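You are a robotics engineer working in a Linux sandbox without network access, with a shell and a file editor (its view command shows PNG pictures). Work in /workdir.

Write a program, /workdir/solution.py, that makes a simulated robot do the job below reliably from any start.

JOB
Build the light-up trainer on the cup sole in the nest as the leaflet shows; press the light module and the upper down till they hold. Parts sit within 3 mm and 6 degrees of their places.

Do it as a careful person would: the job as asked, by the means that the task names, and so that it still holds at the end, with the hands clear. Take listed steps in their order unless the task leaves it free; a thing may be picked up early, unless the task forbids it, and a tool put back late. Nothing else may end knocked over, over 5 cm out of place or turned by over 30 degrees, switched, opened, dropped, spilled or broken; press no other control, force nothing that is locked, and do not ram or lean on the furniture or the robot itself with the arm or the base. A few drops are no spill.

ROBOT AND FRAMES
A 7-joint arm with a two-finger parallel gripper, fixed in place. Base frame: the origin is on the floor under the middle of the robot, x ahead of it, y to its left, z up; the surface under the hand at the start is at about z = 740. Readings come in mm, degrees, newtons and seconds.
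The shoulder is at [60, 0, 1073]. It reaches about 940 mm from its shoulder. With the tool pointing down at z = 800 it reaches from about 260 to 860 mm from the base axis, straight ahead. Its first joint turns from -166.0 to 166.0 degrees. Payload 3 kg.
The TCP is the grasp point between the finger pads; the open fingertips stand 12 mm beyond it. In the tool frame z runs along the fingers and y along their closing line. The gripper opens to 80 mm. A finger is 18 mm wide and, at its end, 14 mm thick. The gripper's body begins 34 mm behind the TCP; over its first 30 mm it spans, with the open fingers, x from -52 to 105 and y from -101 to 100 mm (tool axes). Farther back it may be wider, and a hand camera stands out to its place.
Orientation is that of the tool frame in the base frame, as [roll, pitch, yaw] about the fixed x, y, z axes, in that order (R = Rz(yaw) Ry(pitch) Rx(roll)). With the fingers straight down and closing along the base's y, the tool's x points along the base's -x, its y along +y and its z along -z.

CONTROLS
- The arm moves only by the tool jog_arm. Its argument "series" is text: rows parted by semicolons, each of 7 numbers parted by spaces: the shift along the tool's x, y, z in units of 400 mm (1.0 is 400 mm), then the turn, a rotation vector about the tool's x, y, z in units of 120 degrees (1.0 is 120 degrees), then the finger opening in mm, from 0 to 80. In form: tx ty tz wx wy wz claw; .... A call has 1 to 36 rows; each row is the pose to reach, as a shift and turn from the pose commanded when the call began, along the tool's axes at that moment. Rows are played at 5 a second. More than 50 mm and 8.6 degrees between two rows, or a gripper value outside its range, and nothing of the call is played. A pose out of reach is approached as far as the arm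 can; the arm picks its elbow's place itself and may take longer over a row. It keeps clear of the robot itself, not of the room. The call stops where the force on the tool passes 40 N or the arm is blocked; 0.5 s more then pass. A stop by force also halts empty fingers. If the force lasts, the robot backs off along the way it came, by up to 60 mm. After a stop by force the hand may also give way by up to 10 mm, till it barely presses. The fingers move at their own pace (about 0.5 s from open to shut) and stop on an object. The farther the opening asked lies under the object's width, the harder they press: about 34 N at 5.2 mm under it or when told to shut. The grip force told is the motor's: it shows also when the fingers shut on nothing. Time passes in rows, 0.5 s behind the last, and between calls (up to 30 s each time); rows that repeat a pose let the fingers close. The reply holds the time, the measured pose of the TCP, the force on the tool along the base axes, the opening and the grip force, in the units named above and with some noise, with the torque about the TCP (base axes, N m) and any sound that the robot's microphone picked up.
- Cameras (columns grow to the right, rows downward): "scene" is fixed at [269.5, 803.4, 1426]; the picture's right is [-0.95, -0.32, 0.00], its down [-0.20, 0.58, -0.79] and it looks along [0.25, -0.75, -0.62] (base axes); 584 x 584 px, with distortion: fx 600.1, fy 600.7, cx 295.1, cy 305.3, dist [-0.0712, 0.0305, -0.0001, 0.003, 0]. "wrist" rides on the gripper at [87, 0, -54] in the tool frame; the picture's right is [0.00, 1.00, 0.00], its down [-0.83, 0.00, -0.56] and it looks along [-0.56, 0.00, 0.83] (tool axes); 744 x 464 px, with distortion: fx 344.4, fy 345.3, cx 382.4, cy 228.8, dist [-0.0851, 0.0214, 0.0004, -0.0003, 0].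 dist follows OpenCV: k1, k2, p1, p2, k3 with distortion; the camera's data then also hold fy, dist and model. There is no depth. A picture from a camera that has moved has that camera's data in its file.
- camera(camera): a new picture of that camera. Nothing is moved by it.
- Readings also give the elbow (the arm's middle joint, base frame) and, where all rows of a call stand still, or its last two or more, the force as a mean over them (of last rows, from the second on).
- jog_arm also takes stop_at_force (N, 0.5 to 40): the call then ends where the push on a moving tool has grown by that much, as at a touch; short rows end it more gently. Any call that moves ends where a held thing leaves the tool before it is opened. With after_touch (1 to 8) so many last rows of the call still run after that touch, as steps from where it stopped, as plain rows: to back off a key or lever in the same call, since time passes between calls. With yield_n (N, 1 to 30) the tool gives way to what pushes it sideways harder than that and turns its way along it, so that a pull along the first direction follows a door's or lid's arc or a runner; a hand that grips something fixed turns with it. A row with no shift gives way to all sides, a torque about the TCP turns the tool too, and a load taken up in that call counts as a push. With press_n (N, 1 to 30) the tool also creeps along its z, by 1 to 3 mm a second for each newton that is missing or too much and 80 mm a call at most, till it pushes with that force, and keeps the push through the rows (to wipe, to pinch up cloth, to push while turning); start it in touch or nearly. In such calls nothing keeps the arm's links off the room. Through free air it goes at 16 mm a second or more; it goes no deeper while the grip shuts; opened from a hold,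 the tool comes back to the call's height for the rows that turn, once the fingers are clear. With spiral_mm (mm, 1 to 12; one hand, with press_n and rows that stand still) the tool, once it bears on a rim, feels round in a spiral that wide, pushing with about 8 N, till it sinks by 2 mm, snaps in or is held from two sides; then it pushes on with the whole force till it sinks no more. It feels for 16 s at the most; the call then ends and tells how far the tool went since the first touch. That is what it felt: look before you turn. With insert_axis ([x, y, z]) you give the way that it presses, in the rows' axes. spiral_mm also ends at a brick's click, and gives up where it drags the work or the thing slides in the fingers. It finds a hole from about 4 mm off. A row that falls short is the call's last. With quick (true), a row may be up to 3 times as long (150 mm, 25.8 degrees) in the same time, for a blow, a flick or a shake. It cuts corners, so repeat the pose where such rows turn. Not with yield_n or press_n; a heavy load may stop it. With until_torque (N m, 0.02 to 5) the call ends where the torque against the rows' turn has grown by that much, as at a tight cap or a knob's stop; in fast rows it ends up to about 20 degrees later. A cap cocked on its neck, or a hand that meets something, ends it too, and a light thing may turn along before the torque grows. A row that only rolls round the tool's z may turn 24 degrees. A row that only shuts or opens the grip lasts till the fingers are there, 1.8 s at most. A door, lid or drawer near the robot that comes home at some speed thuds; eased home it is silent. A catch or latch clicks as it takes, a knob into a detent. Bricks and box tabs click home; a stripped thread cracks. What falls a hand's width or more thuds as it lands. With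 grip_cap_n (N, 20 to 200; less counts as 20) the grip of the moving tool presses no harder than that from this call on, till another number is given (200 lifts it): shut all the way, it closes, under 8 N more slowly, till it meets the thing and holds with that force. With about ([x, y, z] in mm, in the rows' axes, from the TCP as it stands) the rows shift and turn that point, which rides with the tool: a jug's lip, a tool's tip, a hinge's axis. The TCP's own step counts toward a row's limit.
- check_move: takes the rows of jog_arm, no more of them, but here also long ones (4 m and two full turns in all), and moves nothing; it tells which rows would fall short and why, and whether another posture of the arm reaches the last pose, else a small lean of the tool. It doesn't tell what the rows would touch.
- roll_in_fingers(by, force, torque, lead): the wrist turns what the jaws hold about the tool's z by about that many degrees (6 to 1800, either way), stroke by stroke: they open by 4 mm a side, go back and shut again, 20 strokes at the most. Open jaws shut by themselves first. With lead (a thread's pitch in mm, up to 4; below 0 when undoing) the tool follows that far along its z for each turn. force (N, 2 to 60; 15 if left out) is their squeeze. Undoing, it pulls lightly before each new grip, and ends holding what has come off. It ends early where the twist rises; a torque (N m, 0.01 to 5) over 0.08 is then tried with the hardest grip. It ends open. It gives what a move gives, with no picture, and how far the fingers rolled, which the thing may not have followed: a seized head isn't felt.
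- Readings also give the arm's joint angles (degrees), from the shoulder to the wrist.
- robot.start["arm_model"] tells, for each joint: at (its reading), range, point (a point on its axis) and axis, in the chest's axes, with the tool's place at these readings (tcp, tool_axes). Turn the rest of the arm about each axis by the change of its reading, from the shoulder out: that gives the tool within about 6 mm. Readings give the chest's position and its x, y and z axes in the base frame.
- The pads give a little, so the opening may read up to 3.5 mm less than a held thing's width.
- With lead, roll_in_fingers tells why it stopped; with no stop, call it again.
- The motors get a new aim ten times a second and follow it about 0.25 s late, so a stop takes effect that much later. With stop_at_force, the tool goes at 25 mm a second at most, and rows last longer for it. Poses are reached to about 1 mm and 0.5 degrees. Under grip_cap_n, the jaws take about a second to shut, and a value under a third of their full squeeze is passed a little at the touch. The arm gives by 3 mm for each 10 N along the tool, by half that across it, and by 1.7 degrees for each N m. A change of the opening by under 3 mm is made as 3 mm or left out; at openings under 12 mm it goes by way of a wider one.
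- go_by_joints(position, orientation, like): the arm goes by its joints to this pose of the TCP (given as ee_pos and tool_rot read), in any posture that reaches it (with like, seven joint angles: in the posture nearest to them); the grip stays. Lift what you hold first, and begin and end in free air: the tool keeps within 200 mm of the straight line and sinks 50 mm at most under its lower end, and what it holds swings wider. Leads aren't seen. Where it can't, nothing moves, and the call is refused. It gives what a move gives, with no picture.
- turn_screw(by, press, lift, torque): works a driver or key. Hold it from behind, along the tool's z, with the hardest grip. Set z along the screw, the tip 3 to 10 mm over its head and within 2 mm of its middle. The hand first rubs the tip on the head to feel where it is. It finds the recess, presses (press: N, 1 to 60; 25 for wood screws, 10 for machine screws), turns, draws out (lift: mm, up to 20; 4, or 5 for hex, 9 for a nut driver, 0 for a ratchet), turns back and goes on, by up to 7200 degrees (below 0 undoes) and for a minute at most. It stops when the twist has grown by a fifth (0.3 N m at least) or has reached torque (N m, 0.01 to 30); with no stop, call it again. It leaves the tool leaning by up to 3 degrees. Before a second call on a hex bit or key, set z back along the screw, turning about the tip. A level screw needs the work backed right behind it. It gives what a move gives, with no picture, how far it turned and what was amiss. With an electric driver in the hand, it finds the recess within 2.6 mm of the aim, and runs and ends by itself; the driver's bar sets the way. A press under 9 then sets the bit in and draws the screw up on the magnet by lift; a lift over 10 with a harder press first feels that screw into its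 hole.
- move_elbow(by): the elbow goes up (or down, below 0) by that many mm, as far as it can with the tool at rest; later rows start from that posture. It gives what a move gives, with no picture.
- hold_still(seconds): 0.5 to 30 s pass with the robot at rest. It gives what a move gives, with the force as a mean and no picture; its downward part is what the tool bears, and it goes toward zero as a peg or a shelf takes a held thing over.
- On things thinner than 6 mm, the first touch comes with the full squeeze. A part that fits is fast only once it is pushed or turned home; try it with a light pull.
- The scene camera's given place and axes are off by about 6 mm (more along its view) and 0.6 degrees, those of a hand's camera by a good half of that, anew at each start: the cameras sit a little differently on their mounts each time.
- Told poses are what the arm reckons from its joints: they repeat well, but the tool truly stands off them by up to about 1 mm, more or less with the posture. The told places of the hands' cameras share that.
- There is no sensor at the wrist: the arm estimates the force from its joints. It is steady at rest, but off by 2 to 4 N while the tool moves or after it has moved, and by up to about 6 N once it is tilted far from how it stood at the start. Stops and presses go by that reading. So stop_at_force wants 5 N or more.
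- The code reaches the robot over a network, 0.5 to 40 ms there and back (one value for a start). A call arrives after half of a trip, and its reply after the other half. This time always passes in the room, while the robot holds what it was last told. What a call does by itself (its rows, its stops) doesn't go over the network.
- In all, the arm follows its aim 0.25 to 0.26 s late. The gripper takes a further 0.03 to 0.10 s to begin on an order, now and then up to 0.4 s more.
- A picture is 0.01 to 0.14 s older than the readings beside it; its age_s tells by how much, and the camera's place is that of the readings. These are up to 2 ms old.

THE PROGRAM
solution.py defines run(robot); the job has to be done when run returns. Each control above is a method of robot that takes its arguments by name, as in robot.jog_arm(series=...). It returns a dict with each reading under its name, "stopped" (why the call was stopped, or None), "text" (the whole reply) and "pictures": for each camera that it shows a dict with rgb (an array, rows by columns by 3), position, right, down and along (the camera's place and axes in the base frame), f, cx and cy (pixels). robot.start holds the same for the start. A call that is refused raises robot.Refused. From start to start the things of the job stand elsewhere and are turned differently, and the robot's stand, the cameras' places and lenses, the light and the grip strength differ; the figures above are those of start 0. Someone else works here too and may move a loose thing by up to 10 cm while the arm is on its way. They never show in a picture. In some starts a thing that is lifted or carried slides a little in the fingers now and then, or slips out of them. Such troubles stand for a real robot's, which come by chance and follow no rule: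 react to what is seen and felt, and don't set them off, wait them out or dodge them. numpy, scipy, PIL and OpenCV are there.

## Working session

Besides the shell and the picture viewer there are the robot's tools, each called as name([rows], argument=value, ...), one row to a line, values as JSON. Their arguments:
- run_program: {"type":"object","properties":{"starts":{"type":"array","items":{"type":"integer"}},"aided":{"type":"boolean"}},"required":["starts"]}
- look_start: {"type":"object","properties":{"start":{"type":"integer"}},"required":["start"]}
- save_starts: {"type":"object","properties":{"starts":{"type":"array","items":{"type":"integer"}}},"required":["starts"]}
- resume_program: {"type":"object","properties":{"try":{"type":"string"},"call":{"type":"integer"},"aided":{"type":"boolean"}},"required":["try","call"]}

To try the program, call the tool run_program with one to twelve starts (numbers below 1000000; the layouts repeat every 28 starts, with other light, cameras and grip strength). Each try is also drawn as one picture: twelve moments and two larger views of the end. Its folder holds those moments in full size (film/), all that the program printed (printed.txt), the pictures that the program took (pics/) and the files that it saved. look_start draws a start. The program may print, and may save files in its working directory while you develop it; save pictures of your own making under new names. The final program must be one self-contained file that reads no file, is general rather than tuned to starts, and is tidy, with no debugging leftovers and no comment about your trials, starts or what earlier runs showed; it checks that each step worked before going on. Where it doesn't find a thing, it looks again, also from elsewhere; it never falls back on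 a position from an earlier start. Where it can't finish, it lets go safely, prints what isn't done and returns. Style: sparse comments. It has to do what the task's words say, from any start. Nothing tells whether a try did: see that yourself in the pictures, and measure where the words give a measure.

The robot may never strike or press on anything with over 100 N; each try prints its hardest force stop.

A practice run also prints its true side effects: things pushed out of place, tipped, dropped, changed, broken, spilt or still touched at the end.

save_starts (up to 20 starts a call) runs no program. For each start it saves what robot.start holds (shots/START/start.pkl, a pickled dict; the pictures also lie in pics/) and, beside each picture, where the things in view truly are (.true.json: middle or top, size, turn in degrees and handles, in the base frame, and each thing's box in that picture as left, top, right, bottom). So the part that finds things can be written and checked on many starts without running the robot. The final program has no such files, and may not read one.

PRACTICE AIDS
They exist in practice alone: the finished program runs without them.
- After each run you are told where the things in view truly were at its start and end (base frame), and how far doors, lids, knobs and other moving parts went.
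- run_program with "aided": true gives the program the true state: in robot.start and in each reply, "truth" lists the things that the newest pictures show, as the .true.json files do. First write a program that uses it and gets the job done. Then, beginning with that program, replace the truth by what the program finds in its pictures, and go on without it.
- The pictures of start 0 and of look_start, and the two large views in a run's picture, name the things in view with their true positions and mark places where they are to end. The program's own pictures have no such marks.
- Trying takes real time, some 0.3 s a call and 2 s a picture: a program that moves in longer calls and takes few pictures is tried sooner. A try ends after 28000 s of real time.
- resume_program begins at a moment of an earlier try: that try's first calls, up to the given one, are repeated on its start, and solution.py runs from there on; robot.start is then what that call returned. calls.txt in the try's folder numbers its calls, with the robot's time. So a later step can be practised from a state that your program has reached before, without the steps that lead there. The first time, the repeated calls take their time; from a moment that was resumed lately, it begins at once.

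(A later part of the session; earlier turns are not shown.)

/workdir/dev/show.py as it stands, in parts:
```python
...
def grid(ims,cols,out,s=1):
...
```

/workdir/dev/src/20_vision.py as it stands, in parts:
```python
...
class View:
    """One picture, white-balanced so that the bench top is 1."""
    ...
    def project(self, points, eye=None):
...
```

```bash
cd /workdir; cat dev/src/20_vision.py; cat dev/load.py; cat dev/lib0.py; cat dev/show.py
```

```text
# ---------------------------------------------------------------- pictures

def fill(canvas, uv, value=1):
    cv2.fillPoly(canvas, [np.int32(np.clip(uv, -3e4, 3e4) * 16)], value, shift=4)


def hull(uv):
    return cv2.convexHull(np.float32(uv), returnPoints=False)[:, 0]


def dilate(mask, r):
    return cv2.dilate(np.uint8(mask), cv2.getStructuringElement(cv2.MORPH_ELLIPSE, (2 * r + 1,) * 2)) > 0


def inside(outline, points):
    """Signed distance of each point to an outline, positive inside."""
    o = np.float32(outline)
    return np.array([cv2.pointPolygonTest(o, (float(x), float(y)), True) for x, y in np.atleast_2d(points)[:, :2]])


class View:
    """One picture, white-balanced so that the bench top is 1."""

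    def __init__(self, reply, camera='wrist', mount=Pose()):
        self.pic = pic = reply['pictures'][camera]
        axes = Rotation.from_matrix(vec(pic['right'], pic['down'], pic['along']).T).as_matrix()
        self.told = Pose(pic['position'], axes)
        self.eye = self.told @ mount
        self.tool = Pose(reply['ee_pos'], Rotation.from_euler('xyz', reply['tool_rot'], True).as_matrix())
        self.focal = vec(pic['f'], pic.get('fy', pic['f']))
        self.centre = vec(pic['cx'], pic['cy'])
        self.dist = vec(*pic.get('dist', [0] * 5))
        rgb = np.float32(pic['rgb'])
        self.shape = rgb.shape[:2]
        some = rgb[::4, ::4].reshape(-1, 3)
        level = some.mean(1)
        pale = (np.ptp(some, axis=1) < 0.22 * level) & (level >= np.percentile(level, 40))
        white = np.median(some[pale] if pale.sum() > 200 else some, 0)
        self.rgb = cv2.GaussianBlur(rgb / np.float32(white), (0, 0), 0.7)
        self.grey = self.rgb.mean(2)
        self.hue, self.sat, _ = cv2.split(cv2.cvtColor(self.rgb, cv2.COLOR_RGB2HSV))
        self.hidden = np.zeros(self.shape, bool)
        if camera == 'wrist':
            self.hidden = dilate(self.cover([self.tool(h) for h in finger_hulls(reply['width'])]),
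                                 3 if mount.p.any() else 14)

    def project(self, points, eye=None):
        eye = eye or self.eye
        c = (np.atleast_2d(points) - eye.p) @ eye.R
        depth = np.maximum(c[:, 2], np.hypot(c[:, 0], c[:, 1]) / 2.2 + 1e-6)
        x, y = c[:, 0] / depth, c[:, 1] / depth
        k1, k2, p1, p2, k3 = self.dist
        r = x * x + y * y
        return np.c_[x * k + 2 * p1 * x * y + p2 * (r + 2 * x * x),
                     y * k + p1 * (r + 2 * y * y) + 2 * p2 * x * y] * self.focal + self.centre

    def rays(self, uv):
        n = (np.atleast_2d(uv) - self.centre) / self.focal
        n = cv2.undistortPoints(n.reshape(-1, 1, 2), np.eye(3), self.dist).reshape(-1, 2)
        return lift(n, 1.0) @ self.eye.R.T

    def on_level(self, uv, z):
        d = self.rays(uv)
        return self.eye.p + d * ((z - self.eye.p[2]) / np.minimum(d[:, 2], -1e-3))[:, None]

    def sees(self, uv, margin=2):
        ok = np.all((uv >= margin) & (uv < vec(*self.shape[::-1]) - 1 - margin), 1)
        k = np.int32(np.round(uv[ok]))
        ok[ok] = ~self.hidden[k[:, 1], k[:, 0]]
        return ok

    def cover(self, solids):
        """The pixels that these convex solids take up."""
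        canvas = np.zeros(self.shape, np.uint8)
        for points in solids:
            uv = self.project(points)
            fill(canvas, uv[hull(uv)])
        return canvas > 0

    def from_above(self, image, frame, half, mm):
        """The image laid onto the xy plane of a frame; NaN where it isn't seen."""
        x, y = np.meshgrid(*[np.arange(-round(h / mm), round(h / mm) + 1) * mm for h in half])
        uv = np.float32(self.project(frame(lift(np.c_[x.ravel(), y.ravel()], 0.0)))).reshape(*x.shape, 2)
        image = np.where(self.hidden, np.float32(np.nan), np.float32(image))
        return cv2.remap(image, uv, None, cv2.INTER_LINEAR, borderValue=np.nan)

    def coloured(self, hue):
        if hue is None:
            return (self.grey < 0.42) & (self.sat < 0.4) & ~self.hidden
        low, high, least = hue
        return ((self.hue - low) % 360 < high - low) & (self.sat > least) & (self.grey > 0.1) & ~self.hidden

    def likeness(self, hue):
        """An image that falls off at the outline of a thing of this colour."""
        if hue is None:
            return 1 - np.minimum(self.grey, 0.9)
        middle, half = (hue[0] + hue[1]) / 2, (hue[1] - hue[0]) / 2
        return self.sat * np.clip(1.6 - abs(wrap(self.hue - middle)) / (half + 22), 0, 1)

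    def edges(self, image, uv, normal, reach, least):
        """The steepest fall of the image along each normal."""
        t = np.arange(-reach - 1, reach + 1.01, 0.25)
        at = uv[:, None] + normal[:, None] * t[:, None]
        profile = map_coordinates(image, [at[..., 1], at[..., 0]], order=1, mode='nearest')
        fall, t = profile[:, :-8] - profile[:, 8:], t[4:-4]
        k, top = fall.argmax(1), fall.max(1)
        weight = np.maximum(fall - 0.6 * top[:, None], 0) * (abs(t - t[k, None]) < 2)
        found = uv + normal * ((weight * t).sum(1) / (weight.sum(1) + 1e-9))[:, None]
        return found, (k > 0) & (k < len(t) - 1) & (top > least) & self.sees(found) & self.sees(uv)


def solve(misfit, x, scale, spread, rounds=4):
    """Robust Gauss-Newton. Residuals are weighed against `scale`, and x is drawn to 0 against `spread`."""
    x = np.array(x, float)
    stiff = np.ones(len(x)) / np.square(spread)
    for _ in range(rounds):
        r = misfit(x)
        J = np.array([(misfit(x + step) - r) / 0.01 for step in 0.01 * np.eye(len(x))])
        Jw = J / (scale ** 2 + r * r / 2)
        x -= np.linalg.solve(Jw @ J.T + np.diag(stiff), Jw @ r + stiff * x)
    return x


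# ---------------------------------------------------------------- the nest and its pockets

def nest_candidates(view):
    """Rough poses of dark frames with a pale inside and a pale surround, best first."""
    mm, half = 5.0, 1100
    grey = view.from_above(view.grey, flat(0, 0, TABLE + FLOOR, 0), (half, half), mm)
    seen = np.isfinite(grey)
    dark = np.where(seen, np.clip((0.66 - np.nan_to_num(grey)) / 0.16, 0, 1), 0.4).astype(np.float32)
    best, turned = np.full(dark.shape, -9.0), np.zeros(dark.shape)
    for yaw in range(0, 180, 6):
        kernel = np.zeros((81, 81), np.float32)
        for outline, zone in ((rounded(350, 200, 40), 1), (rounded(310, 160, 20), 0), (rounded(264, 128, 6), 2),
                              (rounded(232, 92, 40), 0), (rounded(190, 60, 28), 3)):
            fill(kernel, outline @ rz(yaw)[:2, :2].T / mm + 40, zone)
        kernel = sum(w * (kernel == zone) / np.sum(kernel == zone) for zone, w in ((1, -0.8), (2, 1), (3, -0.6)))
        score = cv2.filter2D(dark, -1, np.float32(kernel))
        turned[score > best] = yaw
        best = np.maximum(best, score)
    found = []
    while len(found) < 3 and best.max() > 0.12:
        row, col = np.unravel_index(best.argmax(), best.shape)
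        found.append((best.max(), flat(col * mm - half, row * mm - half, TABLE + FLOOR, turned[row, col])))
        cv2.circle(best, (int(col), int(row)), 24, -9, -1)
    return found


def match_pockets(view, rough):
    """The pose near a rough one, either way round, at which the pattern of pockets fits best."""
    pattern = np.ones((61, 201), np.float32)
    for pocket in POCKETS:
        fill(pattern, pocket.outline + (100, 30), 0)
    pattern = cv2.GaussianBlur(pattern, (0, 0), 0.8)
    best = (-1, rough)
    for yaw in np.r_[-14:15:2, 166:195:2]:
        frame = rough @ flat(0, 0, 0, yaw)
        grey = np.nan_to_num(view.from_above(view.grey, frame, (145, 75), 1.0), nan=0.6)
        score = cv2.matchTemplate(grey, pattern, cv2.TM_CCOEFF_NORMED)
        row, col = np.unravel_index(score.argmax(), score.shape)
        if score.max() > best[0]:
            best = (score.max(), frame @ flat(col - 45, row - 45, 0, 0))
    return best


def pocket_edges(view, eye, sole, pockets, reach):
    """Model points on the rims of empty pockets, where they show in the picture, and the normals there."""
    points, side = map(np.vstack, zip(*[along(p.outline, 2.5) for p in pockets]))
    points = lift(points, 0.0)
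    uv = view.project(sole(points), eye)
    tangent = unit(view.project(sole(points + lift(side, 0.0)), eye) - uv)
    normal = np.c_[-tangent[:, 1], tangent[:, 0]]
    found, ok = view.edges(-view.grey, uv, normal, reach, 0.045)
    sight = sole.inv(eye.p) - points
    clear = inside(WALL, points + sight * (RIM + 1) / sight[:, 2:]) > 0
    ok &= clear
    return points[ok], found[ok], normal[ok]


def calibrate(views, sole):
    """The hand camera's offset on its mount and the sole's pose, from views all round."""
    def unpack(x):
        return Pose(x[:3], turn(x[3:6])), sole.moved(np.r_[x[6:9], 0, 0, x[9]])

    def misfit(x):
        mount, pose = unpack(x)
        return np.concatenate([np.sum((v.project(pose(P), v.told @ mount) - uv) * n, 1)
                               for v, (P, uv, n) in zip(views, seen)])

    x = np.zeros(10)
    rough = [match_pockets(v, sole)[1] for v in views]
    seen = [pocket_edges(v, v.eye, pose, POCKETS, 5) for v, pose in zip(views, rough)]
    for reach, scale in ((4, 3.0), (2.5, 0.8), (2, 0.4), (2, 0.4)):
        x = solve(misfit, x, scale, (1, 1, 1, 0.15, 0.15, 0.15, 20, 20, 0.2, 5), 6)
        error = np.median(abs(misfit(x)))
        mount, pose = unpack(x)
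        seen = [pocket_edges(v, v.told @ mount, pose, POCKETS, reach) for v in views]
    return mount, pose, error


def sole_shift(view, sole, pockets):
    """How far the empty pockets stand off their expected places in this picture, or None."""
    def misfit(x):
        return np.sum((view.project(sole(P) + np.r_[x, 0]) - uv) * n, 1)

    x = np.zeros(2)
    for reach in (6, 3, 2):
        P, uv, n = pocket_edges(view, view.eye, sole + np.r_[x, 0], pockets, reach)
        if len(P) < 12:
            return None
        x = solve(misfit, x, reach / 5, 0.7)
    return np.r_[x, 0] if np.median(abs(misfit(x))) < 0.5 else None


# ---------------------------------------------------------------- small parts

def fit_outline(view, image, points, pose_of, x, spread, reaches, least=0.1, ignore=None):
    """Moves a convex solid till its outline lies on the image's edges. Gives x and the share that fits."""
    share = 0.0
    for reach in reaches:
        uv = view.project(pose_of(x)(points))
        ring = hull(uv)
        s = np.r_[0, np.cumsum(np.linalg.norm(np.diff(uv[np.r_[ring, ring[0]]], axis=0), axis=1))]
        at = np.linspace(0, s[-1], int(np.clip(s[-1] / 2, 24, 160)), endpoint=False) + 0.1
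        k = np.searchsorted(s, at) - 1
        a, b = ring[k], np.roll(ring, -1)[k]
        P = points[a] + (points[b] - points[a]) * ((at - s[k]) / (s[k + 1] - s[k]))[:, None]
        tangent = unit(uv[b] - uv[a])
        normal = np.c_[tangent[:, 1], -tangent[:, 0]]
        start = view.project(pose_of(x)(P))
        open_ = view.sees(start)
        if ignore is not None:
            k = np.int32(np.round(start[open_]))
            open_[open_] = ~ignore[k[:, 1], k[:, 0]]
        found, ok = view.edges(image, start, normal, reach, least)
        ok &= open_
        if ok.sum() < 10:
            return x, 0.0

        def off(x):
            return np.sum((view.project(pose_of(x)(P[ok])) - found[ok]) * normal[ok], 1)

        x = solve(off, x, max(0.4, reach / 4), spread, 3)
        share = np.sum(abs(off(x)) < 0.8) / max(open_.sum(), 0.4 * len(P))
    return x, share


def overlap(view, mask, unknown, points):
    """Intersection over union of a solid's outline with a mask, and the share of the solid that shows."""
    uv = view.project(points)
    rows, cols = mask.nonzero() if not isinstance(mask, tuple) else mask
    low = np.int32(np.floor(uv.min(0))) - 1
    size = np.int32(np.ceil(uv.max(0))) + 2 - low
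    canvas = np.zeros(size[::-1], np.uint8)
    fill(canvas, (uv[hull(uv)] - uv.mean(0)) * (1 - 1.0 / size.mean()) + uv.mean(0) - low)
    r, c = canvas.nonzero()
    whole = len(r)
    r, c = r + low[1], c + low[0]
    on = (r >= 0) & (c >= 0) & (r < view.shape[0]) & (c < view.shape[1])
    shown = np.sum(~unknown[r[on], c[on]])
    r, c = rows - low[1], cols - low[0]
    on = (r >= 0) & (c >= 0) & (r < size[1]) & (c < size[0])
    both = canvas[r[on], c[on]].sum()
    return both / (shown + len(rows) - both + 1e-9), shown / max(whole, 1)


class Part:
    def __init__(self, kind, pose, score, shown=1.0):
        self.kind, self.pose, self.score, self.shown = kind, pose, score, shown

    @property
    def upright(self):
        return self.pose.tilt < 8

    @property
    def points(self):
        return self.pose(self.kind.points)


def fit_part(view, kind, blob, unknown, level):
    """The best resting pose of a part on a level for a blob of pixels."""
    middle = vec(blob[1].mean(), blob[0].mean())
    image = view.likeness(kind.hue)
    tries = []
    for n, R in enumerate(kind.rests):
        at = view.on_level(middle, level + kind.resting(R))[0]
        span = 1 if n == 0 and not kind.period else 360 if kind.period == 360 else 180
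        poses = [Pose(at, rz(yaw) @ R) for yaw in range(0, span, 10)]
        fits = np.array([overlap(view, blob, unknown, p(kind.points))[0] for p in poses])
        peaks = [k for k in np.argsort(-fits) if fits[k] >= max(fits[k - 1], fits[(k + 1) % len(fits)])]
        tries += [(fits[k], n, poses[k]) for k in peaks[:2]]
    top = max(t[0] for t in tries)
    best = None
    for first, n, pose in tries:
        if first < max(0.4, top - 0.15):
            continue
        spin = 1 if n or kind.period else 0

        def pose_of(x):
            return pose.moved(vec(x[0], x[1], 0, 0, 0, x[2] * spin))

        x, share = fit_outline(view, image, kind.points, pose_of, np.zeros(3), 30, (5, 3, 2), ignore=unknown)
        fit, shown = overlap(view, blob, unknown, pose_of(x)(kind.points))
        score = (fit + share) / 2 - (0.05 if n else 0)
        if best is None or score > best.score:
            best = Part(kind, pose_of(x), score, shown)
    return best


def find_parts(view, kind, allowed, unknown=None, level=TABLE):
    """All parts of a kind that rest on a level, at places that allowed(point) accepts."""
    unknown = view.hidden if unknown is None else view.hidden | unknown
    mask = np.uint8(view.coloured(kind.hue) & ~unknown)
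    mask = cv2.morphologyEx(mask, cv2.MORPH_CLOSE, np.ones((3, 3), np.uint8))
    parts = []
    for contour in cv2.findContours(mask, cv2.RETR_EXTERNAL, cv2.CHAIN_APPROX_SIMPLE)[0]:
        if cv2.contourArea(contour) < 25:
            continue
        at = view.on_level(contour[:, 0].mean(0), level + 8)[0]
        if not allowed(at):
            continue
        uv = view.project(kind.points + at)
        usual = cv2.contourArea(np.float32(uv[hull(uv)]))
        canvas = np.zeros(view.shape, np.uint8)
        cv2.drawContours(canvas, [cv2.convexHull(contour) if kind.hue is None else contour], 0, 1, -1)
        blob = (canvas & ~unknown).nonzero()
        if not 0.25 < len(blob[0]) / usual < 3.5:
            continue
        found = [fit_part(view, kind, blob, unknown, level)]
        if (not found[0] or found[0].score < 0.6) and len(blob[0]) > 1.2 * usual:
            xy = np.c_[blob[1], blob[0]] - vec(blob[1].mean(), blob[0].mean())
            side = xy @ np.linalg.eigh(xy.T @ xy)[1][:, 1] > 0
            found = [fit_part(view, kind, (blob[0][s], blob[1][s]), unknown, level) for s in (side, ~side)]
        parts += [p for p in found if p and p.score > 0.5]
    return parts


import glob,sys,json,pickle,time
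sys.path.insert(0,'/workdir/dev')
for _f in sorted(glob.glob('/workdir/dev/src/*.py')): exec(compile(open(_f).read(),_f,'exec'))
from show import grid
np.set_printoptions(suppress=True,precision=2,linewidth=200)
def rep(run,n): return pickle.load(open(glob.glob('/workdir/runs/%03d_*/%s.pkl'%(run,n))[0],'rb'))
def shot(s): return pickle.load(open(f'/workdir/shots/{s}/start.pkl','rb'))
def truth(s):
    T={}
    for c in('scene','wrist'):
        for t in json.load(open(f'/workdir/shots/{s}/pics/000_{c}.true.json'))['things']: T[(t['name'],tuple(t['centre']))]=t
    return list(T.values())
CAM=Pose((87,0,-54),Rotation.from_matrix(vec((0,1,0),(-.8272,0,-.562),(-.562,0,.8272)).T).as_matrix())
_rep=rep
def rep(run,n,w=80):
    r=_rep(run,n)
    if 'ee_pos' not in r:
        p=r['pictures']['wrist']; T=Pose(p['position'],Rotation.from_matrix(vec(p['right'],p['down'],p['along']).T).as_matrix())@CAM.inv
        r.update(ee_pos=T.p,tool_rot=Rotation.from_matrix(T.R).as_euler('xyz',True),width=w)
    return r
M0=Pose((1.73,1.19,1.64),turn([-0.16,0.2,-0.28]))
import numpy as np, cv2, pickle, time
from scipy.spatial.transform import Rotation as Rot

def rotm(rpy): return Rot.from_euler('xyz', rpy, degrees=True).as_matrix()
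def rpy(R): return Rot.from_matrix(R).as_euler('xyz', degrees=True)
def rz(a): return Rot.from_euler('z', a, degrees=True).as_matrix()
def ry(a): return Rot.from_euler('y', a, degrees=True).as_matrix()
def rx(a): return Rot.from_euler('x', a, degrees=True).as_matrix()
DOWN = np.diag([-1., 1., -1.])
CAM_P = np.array([87., 0, -54])
CAM_R = np.array([[0, 1, 0], [-0.8272, 0, -0.562], [-0.562, 0, 0.8272]]).T

class Arm:
    def __init__(s, robot):
        s.r = robot; s.take(robot.start); s.claw = 80.; s.n = 0
    def take(s, rep):
        s.rep = rep
        s.p = np.array(rep['ee_pos'], float); s.R = rotm(rep['tool_rot'])
        return rep
    def rows(s, p, R, claw, step=40., turn=8.):
        d = s.R.T @ (np.asarray(p, float) - s.p)
        w = Rot.from_matrix(s.R.T @ R).as_rotvec(degrees=True)
        n = max(1, int(np.ceil(max(np.linalg.norm(d) / step, np.linalg.norm(w) / turn))))
        return [np.r_[d * k / n / 400, w * k / n / 120, claw] for k in range(1, n + 1)]
    def jog(s, rows, **kw):
        return s.take(s.r.jog_arm(series='; '.join(' '.join('%.6f' % v for v in r) for r in rows), **kw))
    def go(s, p, R=None, claw=None, step=40., turn=8., hold=1, **kw):
        R = s.R if R is None else R
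        if claw is not None: s.claw = claw
        rows = s.rows(p, R, s.claw, step, turn)
        rows += [rows[-1]] * hold
        return s.jog(rows, **kw)
    def look(s, name, cam='wrist'):
        rep = s.r.camera(camera=cam)
        pic = rep['pictures'][cam]
        pickle.dump({k: v for k, v in rep.items()}, open('%s.pkl' % name, 'wb'))
        return pic
    def say(s, t=''):
        r = s.rep
        print(t, r['clock'], r['ee_pos'], r['tool_rot'], 'F', r['ft_force'], 'w', r['width'], r['gripper_force'], 'q', r['joint angles'], r['stopped'])

def cam_pose(eye, target, updir):
    """tool pose so that the camera is at eye looking at target; picture 'down' along updir"""
    z = np.asarray(target, float) - eye; z /= np.linalg.norm(z)
    y = np.asarray(updir, float) - z * (z @ updir); y /= np.linalg.norm(y)
    Rc = np.c_[np.cross(y, z), y, z]
    R = Rc @ CAM_R.T
    R = Rot.from_matrix(R).as_matrix()
    return np.asarray(eye, float) - R @ CAM_P, R
import cv2,pickle,numpy as np,sys,glob
def L(run,n):
    return pickle.load(open('%s/%s.pkl'%(run,n),'rb'))['pictures']['wrist']
def grid(ims,cols,out,s=1):
    ims=list(ims)
    H=max(i.shape[0] for i in ims); W=max(i.shape[1] for i in ims)
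    ims=[cv2.copyMakeBorder(i,0,H-i.shape[0],0,W-i.shape[1],cv2.BORDER_CONSTANT) for i in ims]
    while len(ims)%cols: ims.append(ims[0]*0)
    g=np.vstack([np.hstack(ims[i:i+cols]) for i in range(0,len(ims),cols)])
    if s!=1: g=cv2.resize(g,None,fx=s,fy=s,interpolation=cv2.INTER_CUBIC if s>1 else cv2.INTER_AREA)
    cv2.imwrite(out,g[:,:,::-1] if g.ndim==3 else g)
```

```bash
cd /workdir; cat > dev/t9.py <<'E'
exec(open('/workdir/dev/load.py').read())
ims=[]
for n in ('h0','h1','h2'):
    r=pickle.load(open(f'runs/008_start26/{n}.pkl','rb'))
    p=r['pictures']['scene']; print(r.keys(), p['position'])
    ims.append(p['rgb'])
grid(ims,3,'dev/a.png',1)
E
python dev/t9.py; cat runs/008_start26/solution.py | tail -30; cat dev/layouts.txt | head -60
```

```text
dict_keys(['stopped', 'text', 'taken', 'truth', 'pictures']) [ 859.  -364.9 1165.5]
dict_keys(['stopped', 'text', 'taken', 'truth', 'pictures']) [ 859.  -364.9 1165.5]
dict_keys(['stopped', 'text', 'taken', 'truth', 'pictures']) [ 859.  -364.9 1165.5]
        rows = s.rows(p, R, s.claw, step, turn)
        rows += [rows[-1]] * hold
        return s.jog(rows, **kw)
    def look(s, name, cam='wrist'):
        rep = s.r.camera(camera=cam)
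        pic = rep['pictures'][cam]
        pickle.dump({k: v for k, v in rep.items()}, open('%s.pkl' % name, 'wb'))
        return pic
    def say(s, t=''):
        r = s.rep
        print(t, r['clock'], r['ee_pos'], r['tool_rot'], 'F', r['ft_force'], 'w', r['width'], r['gripper_force'], 'q', r['joint angles'], r['stopped'])

def cam_pose(eye, target, updir):
    """tool pose so that the camera is at eye looking at target; picture 'down' along updir"""
    z = np.asarray(target, float) - eye; z /= np.linalg.norm(z)
    y = np.asarray(updir, float) - z * (z @ updir); y /= np.linalg.norm(y)
    Rc = np.c_[np.cross(y, z), y, z]
    R = Rc @ CAM_R.T
    R = Rot.from_matrix(R).as_matrix()
    return np.asarray(eye, float) - R @ CAM_P, R

def run(robot):
    a = Arm(robot)
    c = robot.start['pictures']['scene']
    P = c['position'] + 400 * c['along']
    print(P)
    P[2] = c['position'][2] - 130
    y0 = np.degrees(np.arctan2(c['along'][1], c['along'][0]))
    for k, yaw in enumerate((y0 - 180, y0 - 90, y0)):
        a.go(P, rz(yaw) @ DOWN, claw=30, hold=2); a.say(); a.look('h%d' % k, 'scene')
0 [346.4, -339.9, 1021.0] [180.0, 0.0, 180.0] [-47.8, -14.1, -2.1, 142.1, -0.6, 52.0, -49.4] [-0.1, 0.2, 1072.9] [ 269.5  803.4 1426. ] (584, 584, 3) (464, 744, 3) 344.4
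     arch support [769.0, -222.0, 747.0] [18.0, 48.0, 15.0] -67.0 0 [740.0, 755.0] 
     forefoot pod [468.0, -222.0, 747.0] [20.0, 20.0, 15.0] -56.0 0 [740.0, 755.0] 
     forefoot pod [645.0, -246.0, 747.0] [20.0, 20.0, 15.0] -31.0 0 [740.0, 755.0] 
     heel pod [521.0, -209.0, 747.0] [20.0, 20.0, 15.0] 138.0 0 [740.0, 755.0] 
     heel pod [715.0, -16.0, 747.0] [20.0, 20.0, 15.0] -103.0 0 [740.0, 755.0] 
     heel pod [791.0, -176.0, 747.0] [20.0, 20.0, 15.0] 96.0 0 [740.0, 755.0] 
     lasted upper [675.0, 348.0, 774.0] [218.0, 83.0, 116.0] 114.0 96 [718.0, 830.0] 
     light bar [489.0, -314.0, 747.0] [30.0, 8.0, 15.0] -155.0 0 [740.0, 755.0] 
     light bar [589.0, -125.0, 747.0] [30.0, 8.0, 15.0] 85.0 0 [740.0, 755.0] 
     light module [481.0, 123.0, 747.0] [28.0, 22.0, 15.0] 67.0 0 [740.0, 755.0] 
     midsole [471.0, 299.0, 744.0] [215.0, 81.0, 8.0] 91.0 0 [740.0, 748.0] 
     side ring [549.0, -560.0, 750.0] [200.0, 62.0, 20.0] -92.0 0 [740.0, 760.0] 
     toe pad [741.0, 45.0, 748.0] [22.0, 43.0, 15.0] 159.0 0 [740.0, 755.0] 
1 [209.8, 339.7, 1080.5] [180.0, 0.0, -179.9] [65.3, -32.0, 0.9, 148.4, 0.5, 63.6, 65.7] [-0.2, 0.0, 1073.0] [ 690.7 -500.4 1698.6] (584, 584, 3) (464, 744, 3) 344.4
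     arch support [652.0, 508.0, 747.0] [18.0, 48.0, 15.0] -173.0 0 [740.0, 755.0] 
     cup sole [470.0, 465.0, 766.0] [230.0, 96.0, 36.0] -45.0 0 [748.0, 784.0] 
     forefoot pod [477.0, 623.0, 747.0] [20.0, 20.0, 15.0] -59.0 0 [740.0, 755.0] 
     forefoot pod [640.0, 293.0, 747.0] [20.0, 20.0, 15.0] 76.0 0 [740.0, 755.0] 
     heel pod [431.0, 391.0, 747.0] [20.0, 20.0, 15.0] -7.0 0 [740.0, 755.0] 
     heel pod [584.0, 587.0, 747.0] [20.0, 20.0, 15.0] -174.0 0 [740.0, 755.0] 
     heel pod [597.0, 372.0, 747.0] [20.0, 20.0, 15.0] 144.0 0 [740.0, 755.0] 
     lasted upper [299.0, 783.0, 774.0] [218.0, 83.0, 116.0] 159.0 96 [718.0, 830.0] 
     light bar [409.0, 345.0, 747.0] [30.0, 8.0, 15.0] 162.0 0 [740.0, 755.0] 
     light bar [597.0, 158.0, 747.0] [30.0, 8.0, 15.0] -170.0 0 [740.0, 755.0] 
     light module [516.0, 289.0, 747.0] [28.0, 22.0, 15.0] -69.0 0 [740.0, 755.0] 
     midsole [235.0, 435.0, 744.0] [215.0, 81.0, 8.0] 156.0 0 [740.0, 748.0] 
     toe pad [746.0, 433.0, 748.0] [22.0, 43.0, 15.0] 11.0 0 [740.0, 755.0] 
2 [372.7, 310.4, 1020.3] [-180.0, 0.0, 180.0] [44.1, -14.6, 0.7, 142.8, 0.2, 51.8, 44.6] [-0.0, -0.0, 1073.1] [ 766.8 -458.2 1891.9] (584, 584, 3) (464, 744, 3) 344.4
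     arch support [812.0, 348.0, 747.0] [18.0, 48.0, 15.0] 97.0 0 [740.0, 755.0] 
     cup sole [540.0, 394.0, 766.0] [230.0, 96.0, 36.0] -45.0 0 [748.0, 784.0] 
     forefoot pod [663.0, 150.0, 747.0] [20.0, 20.0, 15.0] -36.0 0 [740.0, 755.0] 
     forefoot pod [700.0, 360.0, 747.0] [20.0, 20.0, 15.0] 128.0 0 [740.0, 755.0] 
     heel pod [438.0, 263.0, 747.0] [20.0, 20.0, 15.0] 116.0 0 [740.0, 755.0] 
     heel pod [718.0, 314.0, 747.0] [20.0, 20.0, 15.0] 145.0 0 [740.0, 755.0] 
     heel pod [771.0, 217.0, 747.0] [20.0, 20.0, 15.0] -154.0 0 [740.0, 755.0] 
     lasted upper [620.0, 528.0, 774.0] [218.0, 83.0, 116.0] 116.0 96 [718.0, 830.0] 
     light bar [506.0, 165.0, 747.0] [30.0, 8.0, 15.0] -37.0 0 [740.0, 755.0] 
     light bar [604.0, 148.0, 747.0] [30.0, 8.0, 15.0] 104.0 0 [740.0, 755.0] 
     light module [649.0, 277.0, 747.0] [28.0, 22.0, 15.0] -166.0 0 [740.0, 755.0] 
     midsole [396.0, 741.0, 744.0] [215.0, 81.0, 8.0] -120.0 0 [740.0, 748.0] 
     toe pad [820.0, 84.0, 748.0] [22.0, 43.0, 15.0] -103.0 0 [740.0, 755.0] 
3 [378.9, 224.2, 1066.0] [180.0, 0.0, -180.0] [36.0, -27.5, -0.9, 147.2, -0.5, 60.4, 35.5] [0.0, 0.0, 1073.2] [ 204.9 -768.2 1838. ] (584, 584, 3) (464, 744, 3) 344.4
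     arch support [526.0, -229.0, 747.0] [18.0, 48.0, 15.0] 73.0 0 [740.0, 755.0] 
     cup sole [611.0, 47.0, 766.0] [230.0, 96.0, 36.0] -90.0 0 [748.0, 784.0] 
     forefoot pod [475.0, 134.0, 747.0] [20.0, 20.0, 15.0] 78.0 0 [740.0, 755.0] 
     forefoot pod [746.0, 48.0, 747.0] [20.0, 20.0, 15.0] 25.0 0 [740.0, 755.0] 
     heel pod [452.0, 39.0, 747.0] [20.0, 20.0, 15.0] -115.0 0 [740.0, 755.0] 
     heel pod [765.0, -264.0, 747.0] [20.0, 20.0, 15.0] 73.0 0 [740.0, 755.0] 
     heel pod [826.0, -256.0, 747.0] [20.0, 20.0, 15.0] -33.0 0 [740.0, 755.0] 
     lasted upper [828.0, 422.0, 774.0] [218.0, 83.0, 116.0] 149.0 96 [718.0, 830.0] 
     light bar [417.0, -355.0, 747.0] [30.0, 8.0, 15.0] -146.0 0 [740.0, 755.0] 
     light bar [739.0, -210.0, 747.0] [30.0, 8.0, 15.0] 105.0 0 [740.0, 755.0] 
     light module [693.0, -157.0, 747.0] [28.0, 22.0, 15.0] 69.0 0 [740.0, 755.0] 
     midsole [533.0, 383.0, 744.0] [215.0, 81.0, 8.0] 18.0 0 [740.0, 748.0] 
     toe pad [677.0, -219.0, 748.0] [22.0, 43.0, 15.0] -67.0 0 [740.0, 755.0] 
4 [196.7, 347.9, 1094.8] [-180.0, 0.0, 180.0] [67.7, -32.1, 0.8, 146.4, 0.4, 65.7, 68.1] [0.0, -0.1, 1073.1] [ 492.5  285.9 1698.9] (584, 584, 3) (464, 744, 3) 344.4
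     arch support [340.0, 650.0, 747.0] [18.0, 48.0, 15.0] 33.0 0 [740.0, 755.0] 
     cup sole [54.0, 611.0, 766.0] [230.0, 96.0, 36.0] 0.0 0 [748.0, 784.0] 
     forefoot pod [213.0, 490.0, 747.0] [20.0, 20.0, 15.0] -166.0 0 [740.0, 755.0] 
```

View /workdir/dev/a.png

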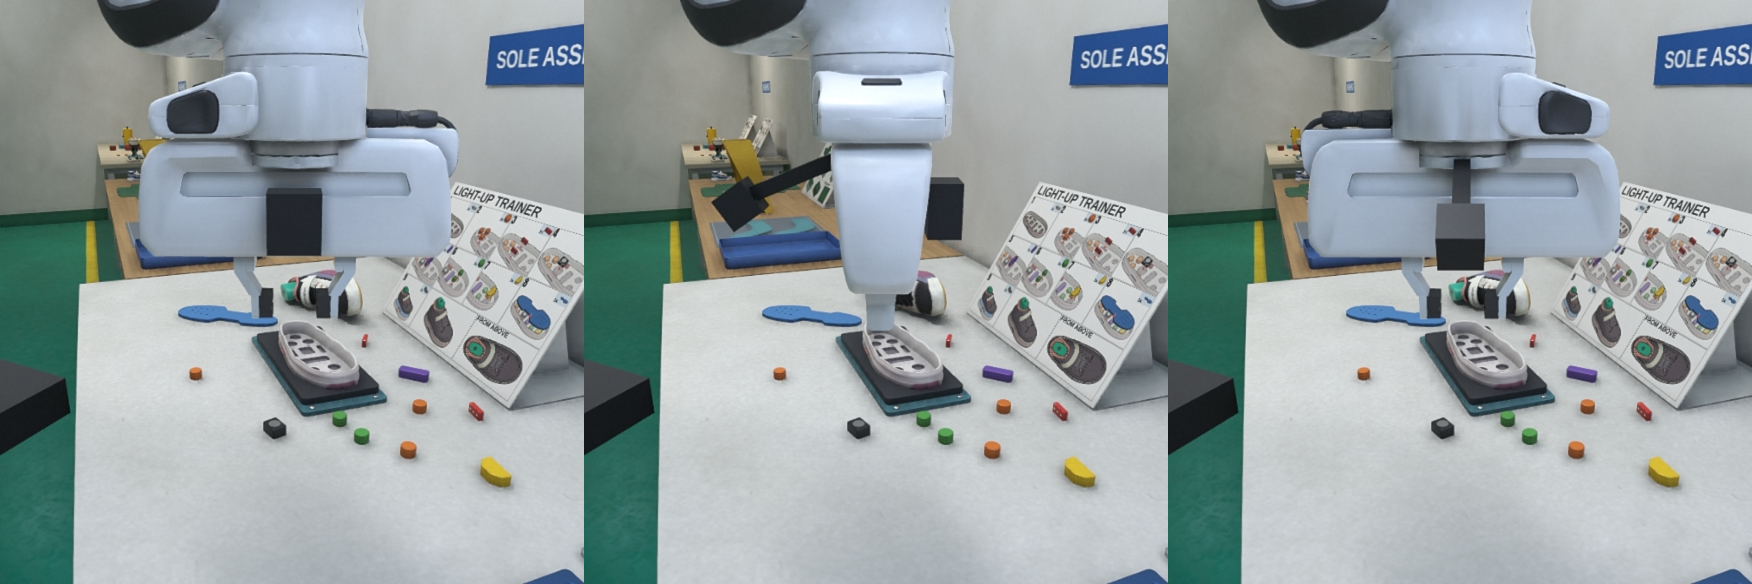

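```bash
cd /workdir; cat runs/008_start26/printed.txt; cat > dev/t9.py <<'E'
exec(open('/workdir/dev/load.py').read())
import re
lines=[l for l in open('runs/008_start26/printed.txt') if ' F ' in l]
ims=[]
for n,l in zip(('h0','h1','h2'),lines):
    r=pickle.load(open(f'runs/008_start26/{n}.pkl','rb'))
    a=re.findall(r'\[([^\]]*)\]',l)
    r['ee_pos']=eval(a[0]); r['tool_rot']=eval(a[1])
    v=View(r,'scene')
    T=v.tool
    # plane
    mm=0.4
    u,z=np.meshgrid(np.arange(-130,130,mm),np.arange(-220,30,mm))
    P=np.c_[u.ravel()*0,u.ravel(),z.ravel()] if n!='h1' else np.c_[u.ravel(),u.ravel()*0,z.ravel()]
    uv=np.float32(v.project(T(P))).reshape(*u.shape,2)
    im=cv2.remap(r['pictures']['scene']['rgb'],uv,None,cv2.INTER_CUBIC)
    for k in range(-120,130,20):
        x=int((k+130)/mm); cv2.line(im,(x,0),(x,im.shape[0]),(255,0,0) if k==0 else (255,255,0),1); cv2.putText(im,str(k),(x+1,12),0,0.35,(255,0,0))
    for k in range(-220,30,20):
        y=int((k+220)/mm); cv2.line(im,(0,y),(im.shape[1],y),(255,0,0) if k==0 else (255,255,0),1); cv2.putText(im,str(k),(1,y-2),0,0.35,(255,0,0))
    ims.append(im)
grid(ims,3,'dev/a.png',1)
E
python dev/t9.py
```

```text
[ 695.56  -26.58 1028.3 ]
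 2.8 [695.1, -26.8, 1035.4] [-179.9, 0.0, 115.7] F [0.0, 0.8, -1.5] w 30.2 0.1 q [1.0, 16.9, -3.7, 101.4, 1.2, 61.8, 61.2] None
 6.1 [696.1, -25.8, 1036.0] [-179.9, -0.1, -153.9] F [0.2, 0.3, 0.1] w 30.2 0.0 q [-7.5, 17.0, 5.8, 101.2, -2.1, 61.9, -27.1] None
 9.4 [695.2, -27.0, 1034.9] [-179.9, -0.1, -64.4] F [0.1, 1.3, 0.4] w 30.2 0.1 q [-16.2, 17.3, 15.4, 101.6, -5.2, 61.6, -114.6] None
```

View /workdir/dev/a.png

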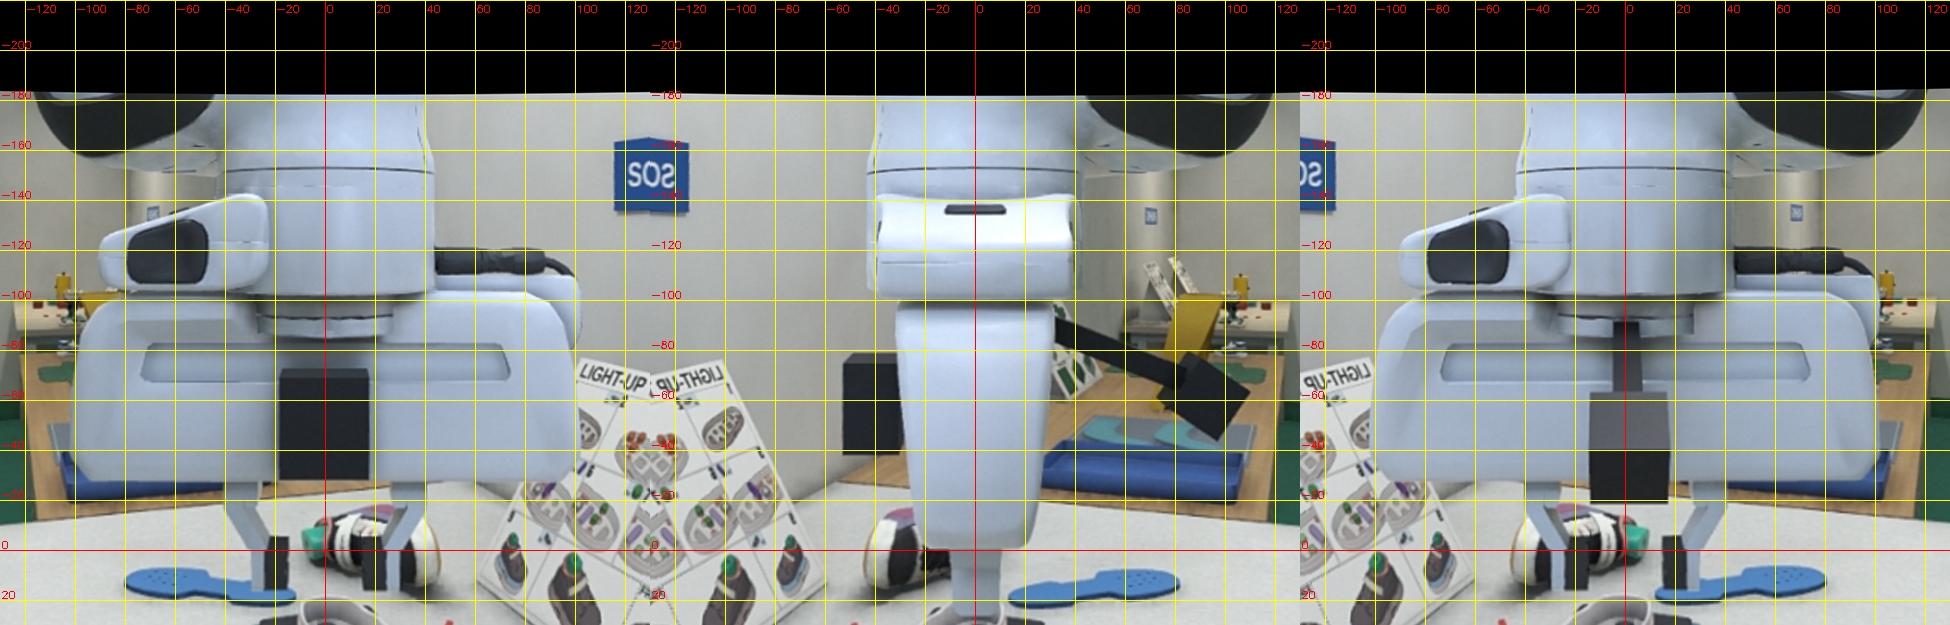

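```bash
cd /workdir; python - <<'E'
import pickle
r=pickle.load(open('shots/0/start.pkl','rb'))
print(r['arm_model']); print(r['text'][:1500])
E
cat runs/007_start0/printed.txt | head -60; sed -n '/class A2/,$p' runs/007_start0/solution.py | head -60
```

```text
{'at': [-47.79, -14.09, -2.1, 142.1, -0.64, 51.98, -49.42], 'range': [[-164.0, 164.0], [-99.0, 99.0], [-164.0, 164.0], [6.0, 174.0], [-164.0, 164.0], [-33.0, 179.0], [-209.0, 119.0]], 'point': [[60.0, 0.0, 0.0], [60.0, 0.0, 0.0], [8.3, 57.0, 306.5], [59.8, -4.3, 326.6], [288.9, -273.3, 155.0], [288.9, -273.3, 155.0], [346.2, -340.1, 48.0]], 'axis': [[0.0, 0.0, 1.0], [0.7407, 0.6718, 0.0], [-0.1635, 0.1803, 0.9699], [0.764, 0.6451, 0.0089], [0.5124, -0.5984, -0.616], [0.7596, 0.6504, 0.0001], [0.0001, 0.0001, -1.0]], 'slides': [False, False, False, False, False, False, False], 'tcp': [346.2, -340.1, -52.0], 'tool_axes': [[-1.0, 0.0001, -0.0001], [0.0001, 1.0, 0.0001], [0.0001, 0.0001, -1.0]]}
clock: 0.0
ee_pos: [346.4, -339.9, 1021.0]
tool_rot: [180.0, 0.0, 180.0]
ft_force: [0.0, 0.0, 0.0]
torque: [0.0, 0.0, 0.0]
width: 80.0
gripper_force: 0.0
joint angles: [-47.8, -14.1, -2.1, 142.1, -0.6, 52.0, -49.4]
elbow: [60.0, -4.0, 1399.9]
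chest position: [-0.1, 0.2, 1072.9]
chest axes: [[1.0, 0.0, 0.0], [0.0, 1.0, 0.0], [0.0, 0.0, 1.0]]
arrive     [ 0.4 -0.1  0.3] [-0.1  0.1  0. ] [0.2, 0.4, 0.1] 2.2
wait       [ 0.  -0.1  0. ] [ 0. -0. -0.] [-0.4, 0.7, -0.2] 3.3
dither12 1 [-0.5 -0.1 -0.1] [ 0.  -0.1 -0. ] [-0.8, 0.7, 0.1] 6.4
dither12 2 [-0.1 -0.2  0. ] [-0.1 -0.1 -0.1] [-1.3, 0.5, 0.4] 9.5
dither24 1 [-0.1 -0.3  0. ] [-0.1  0.  -0.1] [-0.3, -0.6, -0.6] 15.0
dither24 2 [-0.1 -0.2  0.4] [-0.1 -0.1  0.1] [-0.3, 0.2, -0.2] 20.6
down       [-0.3  0.   0.2] [-0.1 -0.1  0.1] [-1.0, 0.5, 0.4] 21.3
down       [-0.1 -0.1  0.4] [-0.1 -0.1  0.1] [0.4, 1.3, 0.4] 22.0
down       [-0.1 -0.1  0.1] [-0.1 -0.1  0.1] [0.0, 0.1, 1.0] 22.7
down       [-0.1 -0.1 -0.3] [-0.1 -0.1  0.1] [-0.6, 0.9, 0.6] 23.4
repeat     [-0.5 -0.5  0.2] [-0.1  0.  -0. ] [-0.8, -0.3, 0.7] 25.1
repeat     [ 0.   0.  -0.1] [-0.1  0.  -0. ] [-0.4, -0.5, 1.2] 26.9
repeat     [0.  0.  0.2] [-0.1 -0.1 -0. ] [-0.8, -0.5, 0.1] 28.6
repeat     [ 0.3  0.1 -0.5] [-0.1  0.  -0.1] [-1.7, 0.0, 0.4] 30.3
down       [ 0.1  0.  -0.4] [-0.1 -0.1 -0.1] [-1.2, 0.7, 0.0] 31.0
down       [ 0.3  0.1 -0.4] [-0.1 -0.1 -0.1] [-1.3, -0.1, 0.2] 31.7
down       [ 0.3  0.1 -0.3] [-0.1 -0.1 -0.1] [-0.6, 0.7, -1.3] 32.5
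down       [ 0.4  0.1 -0.3] [-0.1 -0.1 -0.1] [-0.6, 0.4, -0.3] 33.2
arrive     [ 0.  -0.5  0.4] [-0.3  0.2 -0. ] [-0.8, 0.9, -0.3] 36.1
wait       [ 0.  -0.1  0.1] [-0.1  0.2 -0.2] [-0.6, 0.4, -0.3] 37.2
dither12 1 [-0.1 -0.5  0.2] [-0.1 -0.1  0. ] [-1.6, 0.6, 0.3] 40.3
dither12 2 [ 0.1 -0.3 -0.2] [-0.1  0.1  0.1] [-0.6, 0.6, 0.2] 43.4
dither24 1 [-0.2 -0.2  0.1] [-0.  -0.1 -0.1] [0.1, -0.2, 0.8] 49.0
dither24 2 [-0.3 -0.3  0.1] [0.1 0.2 0. ] [-1.0, -0.5, 0.2] 54.5
down       [-0.3 -0.2 -0.2] [0.2 0.2 0. ] [-1.0, 1.0, 0.4] 55.2
down       [-0.4  0.  -0.3] [0.2 0.2 0. ] [-0.2, 0.2, -0.1] 55.9
down       [-0.3 -0.1 -0.4] [0.2 0.2 0. ] [0.1, 0.8, 0.8] 56.6
down       [-0.1 -0.1  0.3] [0.1 0.2 0. ] [-0.5, 0.3, 0.4] 57.4
repeat     [-0.2 -0.3  0.9] [0.1 0.2 0.1] [-1.3, -0.3, -1.1] 59.1
repeat     [ 0.2 -0.2 -0.3] [ 0.1  0.3 -0.1] [-1.1, 0.5, -0.1] 60.8
repeat     [ 0.1  0.  -0.4] [ 0.1  0.3 -0.1] [0.0, 1.0, 0.6] 62.5
repeat     [ 0.1  0.2 -0.3] [0.1 0.3 0. ] [-0.4, 0.2, -0.1] 64.2
down       [ 0.1  0.2 -0.5] [0.1 0.3 0. ] [-1.1, 1.0, 0.2] 64.9
down       [ 0.2  0.3 -0.4] [0.1 0.3 0. ] [-1.2, 0.1, 1.0] 65.7
down       [0.2 0.4 0.1] [0.1 0.3 0. ] [-0.1, 0.6, 0.4] 66.4
down       [0.2 0.1 0.1] [0.1 0.3 0. ] [-0.8, -0.3, 0.1] 67.1
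arrive     [-0.3  0.5  0.7] [0.26 0.15 0.  ] [-1.3, 1.5, -0.4] 69.2
wait       [-0.5 -0.1 -0.1] [0.09 0.05 0.2 ] [-0.9, 0.3, 0.8] 70.3
dither12 1 [-0.5 -0.2  0.2] [0.09 0.05 0.  ] [0.3, -0.2, -0.3] 73.4
dither12 2 [-0.4 -0.5  0.1] [-0.  -0.  -0.1] [-1.3, 0.5, 1.1] 76.6
dither24 1 [-0.5  0.   0. ] [ 0.05 -0.09 -0.1 ] [-1.3, -0.3, 0.4] 82.1
dither24 2 [-0.3 -0.2 -0.1] [0.09 0.05 0.1 ] [-2.0, -0.7, -0.4] 87.6
down       [-0.2 -0.2 -0.3] [0.09 0.05 0.1 ] [-1.0, 0.6, -1.1] 88.3
down       [-0.1 -0.4 -0.4] [0.09 0.05 0.1 ] [-1.0, -0.3, -0.3] 89.0
down       [ 0.  -0.2 -0.3] [0.09 0.05 0.1 ] [0.2, -0.6, 0.6] 89.8
down       [-0.1 -0.3  0.2] [0.09 0.05 0.1 ] [-1.4, 0.5, 0.5] 90.5
repeat     [ 0.  -0.5 -0.4] [0.12 0.19 0.1 ] [-1.3, 0.5, 1.4] 92.2
repeat     [0.3 0.5 1. ] [ 0.09  0.05 -0.2 ] [-1.1, -0.5, 1.3] 93.9
repeat     [-0.3  0.  -0.3] [ 0.04  0.14 -0.1 ] [0.3, -0.3, 0.1] 95.6
repeat     [-0.1 -0.1 -0.6] [ 0.07  0.27 -0.1 ] [-1.4, 0.9, 0.8] 97.3
down       [ 0.1 -0.1 -0.8] [ 0.04  0.14 -0.1 ] [-1.5, -0.2, 0.6] 98.0
down       [ 0.2 -0.2 -0.7] [ 0.12  0.19 -0.1 ] [0.0, -0.2, 0.5] 98.8
down       [ 0.  -0.2  0. ] [ 0.04  0.14 -0.1 ] [-1.0, -0.2, 1.3] 99.5
down       [ 0.1 -0.1 -0.2] [ 0.04  0.14 -0.1 ] [-0.6, 0.6, -0.1] 100.2
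arrive     [-1.2 -0.3  0.5] [-0.14  0.04 -0.2 ] [-0.3, -0.9, 0.1] 103.1
wait       [-0.4 -0.5  0.4] [-0.01  0.22  0.1 ] [-1.2, 0.3, -0.4] 104.2
dither12 1 [0.1 0.1 0.1] [0.04 0.14 0.  ] [-1.5, 0.1, 0.3] 107.3
dither12 2 [-0.2  0.1 -0.1] [ 0.05 -0.09 -0.1 ] [-0.6, 0.1, -0.1] 110.5
dither24 1 [-0.2 -0.3  0.1] [ 0.05 -0.09  0.1 ] [-0.9, -0.1, 0.0] 116.0
dither24 2 [-0.3 -0.3 -0.1] [-0.1   0.17 -0.2 ] [-1.8, -0.2, -0.9] 121.5
class A2(Arm):
    def __init__(s, r):
        super().__init__(r); s.cp, s.cR = s.p.copy(), s.R.copy()
    def play(s, poses, **kw):
        rows = [np.r_[s.cR.T @ (p - s.cp) / 400, Rot.from_matrix(s.cR.T @ R).as_rotvec(degrees=True) / 120, s.claw] for p, R in poses]
        s.jog(rows, **kw); s.cp, s.cR = np.array(poses[-1][0], float), poses[-1][1]
    def line(s, p, R):
        w = Rot.from_matrix(s.cR.T @ R).as_rotvec(degrees=True); d = p - s.cp
        n = max(1, int(np.ceil(max(np.linalg.norm(d) / 40, np.linalg.norm(w) / 8))))
        return [(s.cp + d * k / n, s.cR @ Rot.from_rotvec(w * k / n, degrees=True).as_matrix()) for k in range(1, n + 1)]
    def err(s, t, p, R):
        print('%-10s' % t, (s.p - p).round(2), Rot.from_matrix(s.R @ R.T).as_rotvec(degrees=True).round(2), s.rep['ft_force'], s.rep['clock'])

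def rv(w): return Rot.from_rotvec(w, degrees=True).as_matrix()
def run(robot):
    a = A2(robot)
    for T, yaw in (((521, -209, 820), 0), ((611, 47, 850), 90), ((800, -100, 850), 30), ((400, 100, 820), -60)):
        T = np.array(T, float); R = rz(yaw) @ DOWN
        a.play(a.line(T, R)); a.err('arrive', T, R)
        a.play([(T, R)] * 3); a.err('wait', T, R)
        for n in (12, 24):
            for amp in (1, 2):
                a.play([(T + np.array([1.5, 1.5, 1.5]) * amp * (-1) ** k * (1 - k / n), rv(np.array([.5, -.5, .5]) * amp * (-1) ** k * (1 - k / n)) @ R) for k in range(n + 1)]); a.err('dither%d %d' % (n, amp), T, R)
        for k in range(1, 5):
            a.play([(T - [0, 0, 2 * k], R)]); a.err('down', T - [0, 0, 2 * k], R)
        b = np.zeros(3)
        for k in range(4):
            C = T + b
            a.play([(C + [0, 4, 7], rz(1) @ R), (C + [0, 4, 7], rz(1) @ R), (C + [0, 0, 7], R), (C + [0, 0, 4], R), (C + [0, 0, 2], R), (C, R)]); a.err('repeat', T, R)
            b -= a.p - T
        for k in range(1, 5):
            a.play([(C - [0, 0, 2 * k], R)]); a.err('down', T - [0, 0, 2 * k], R)
```

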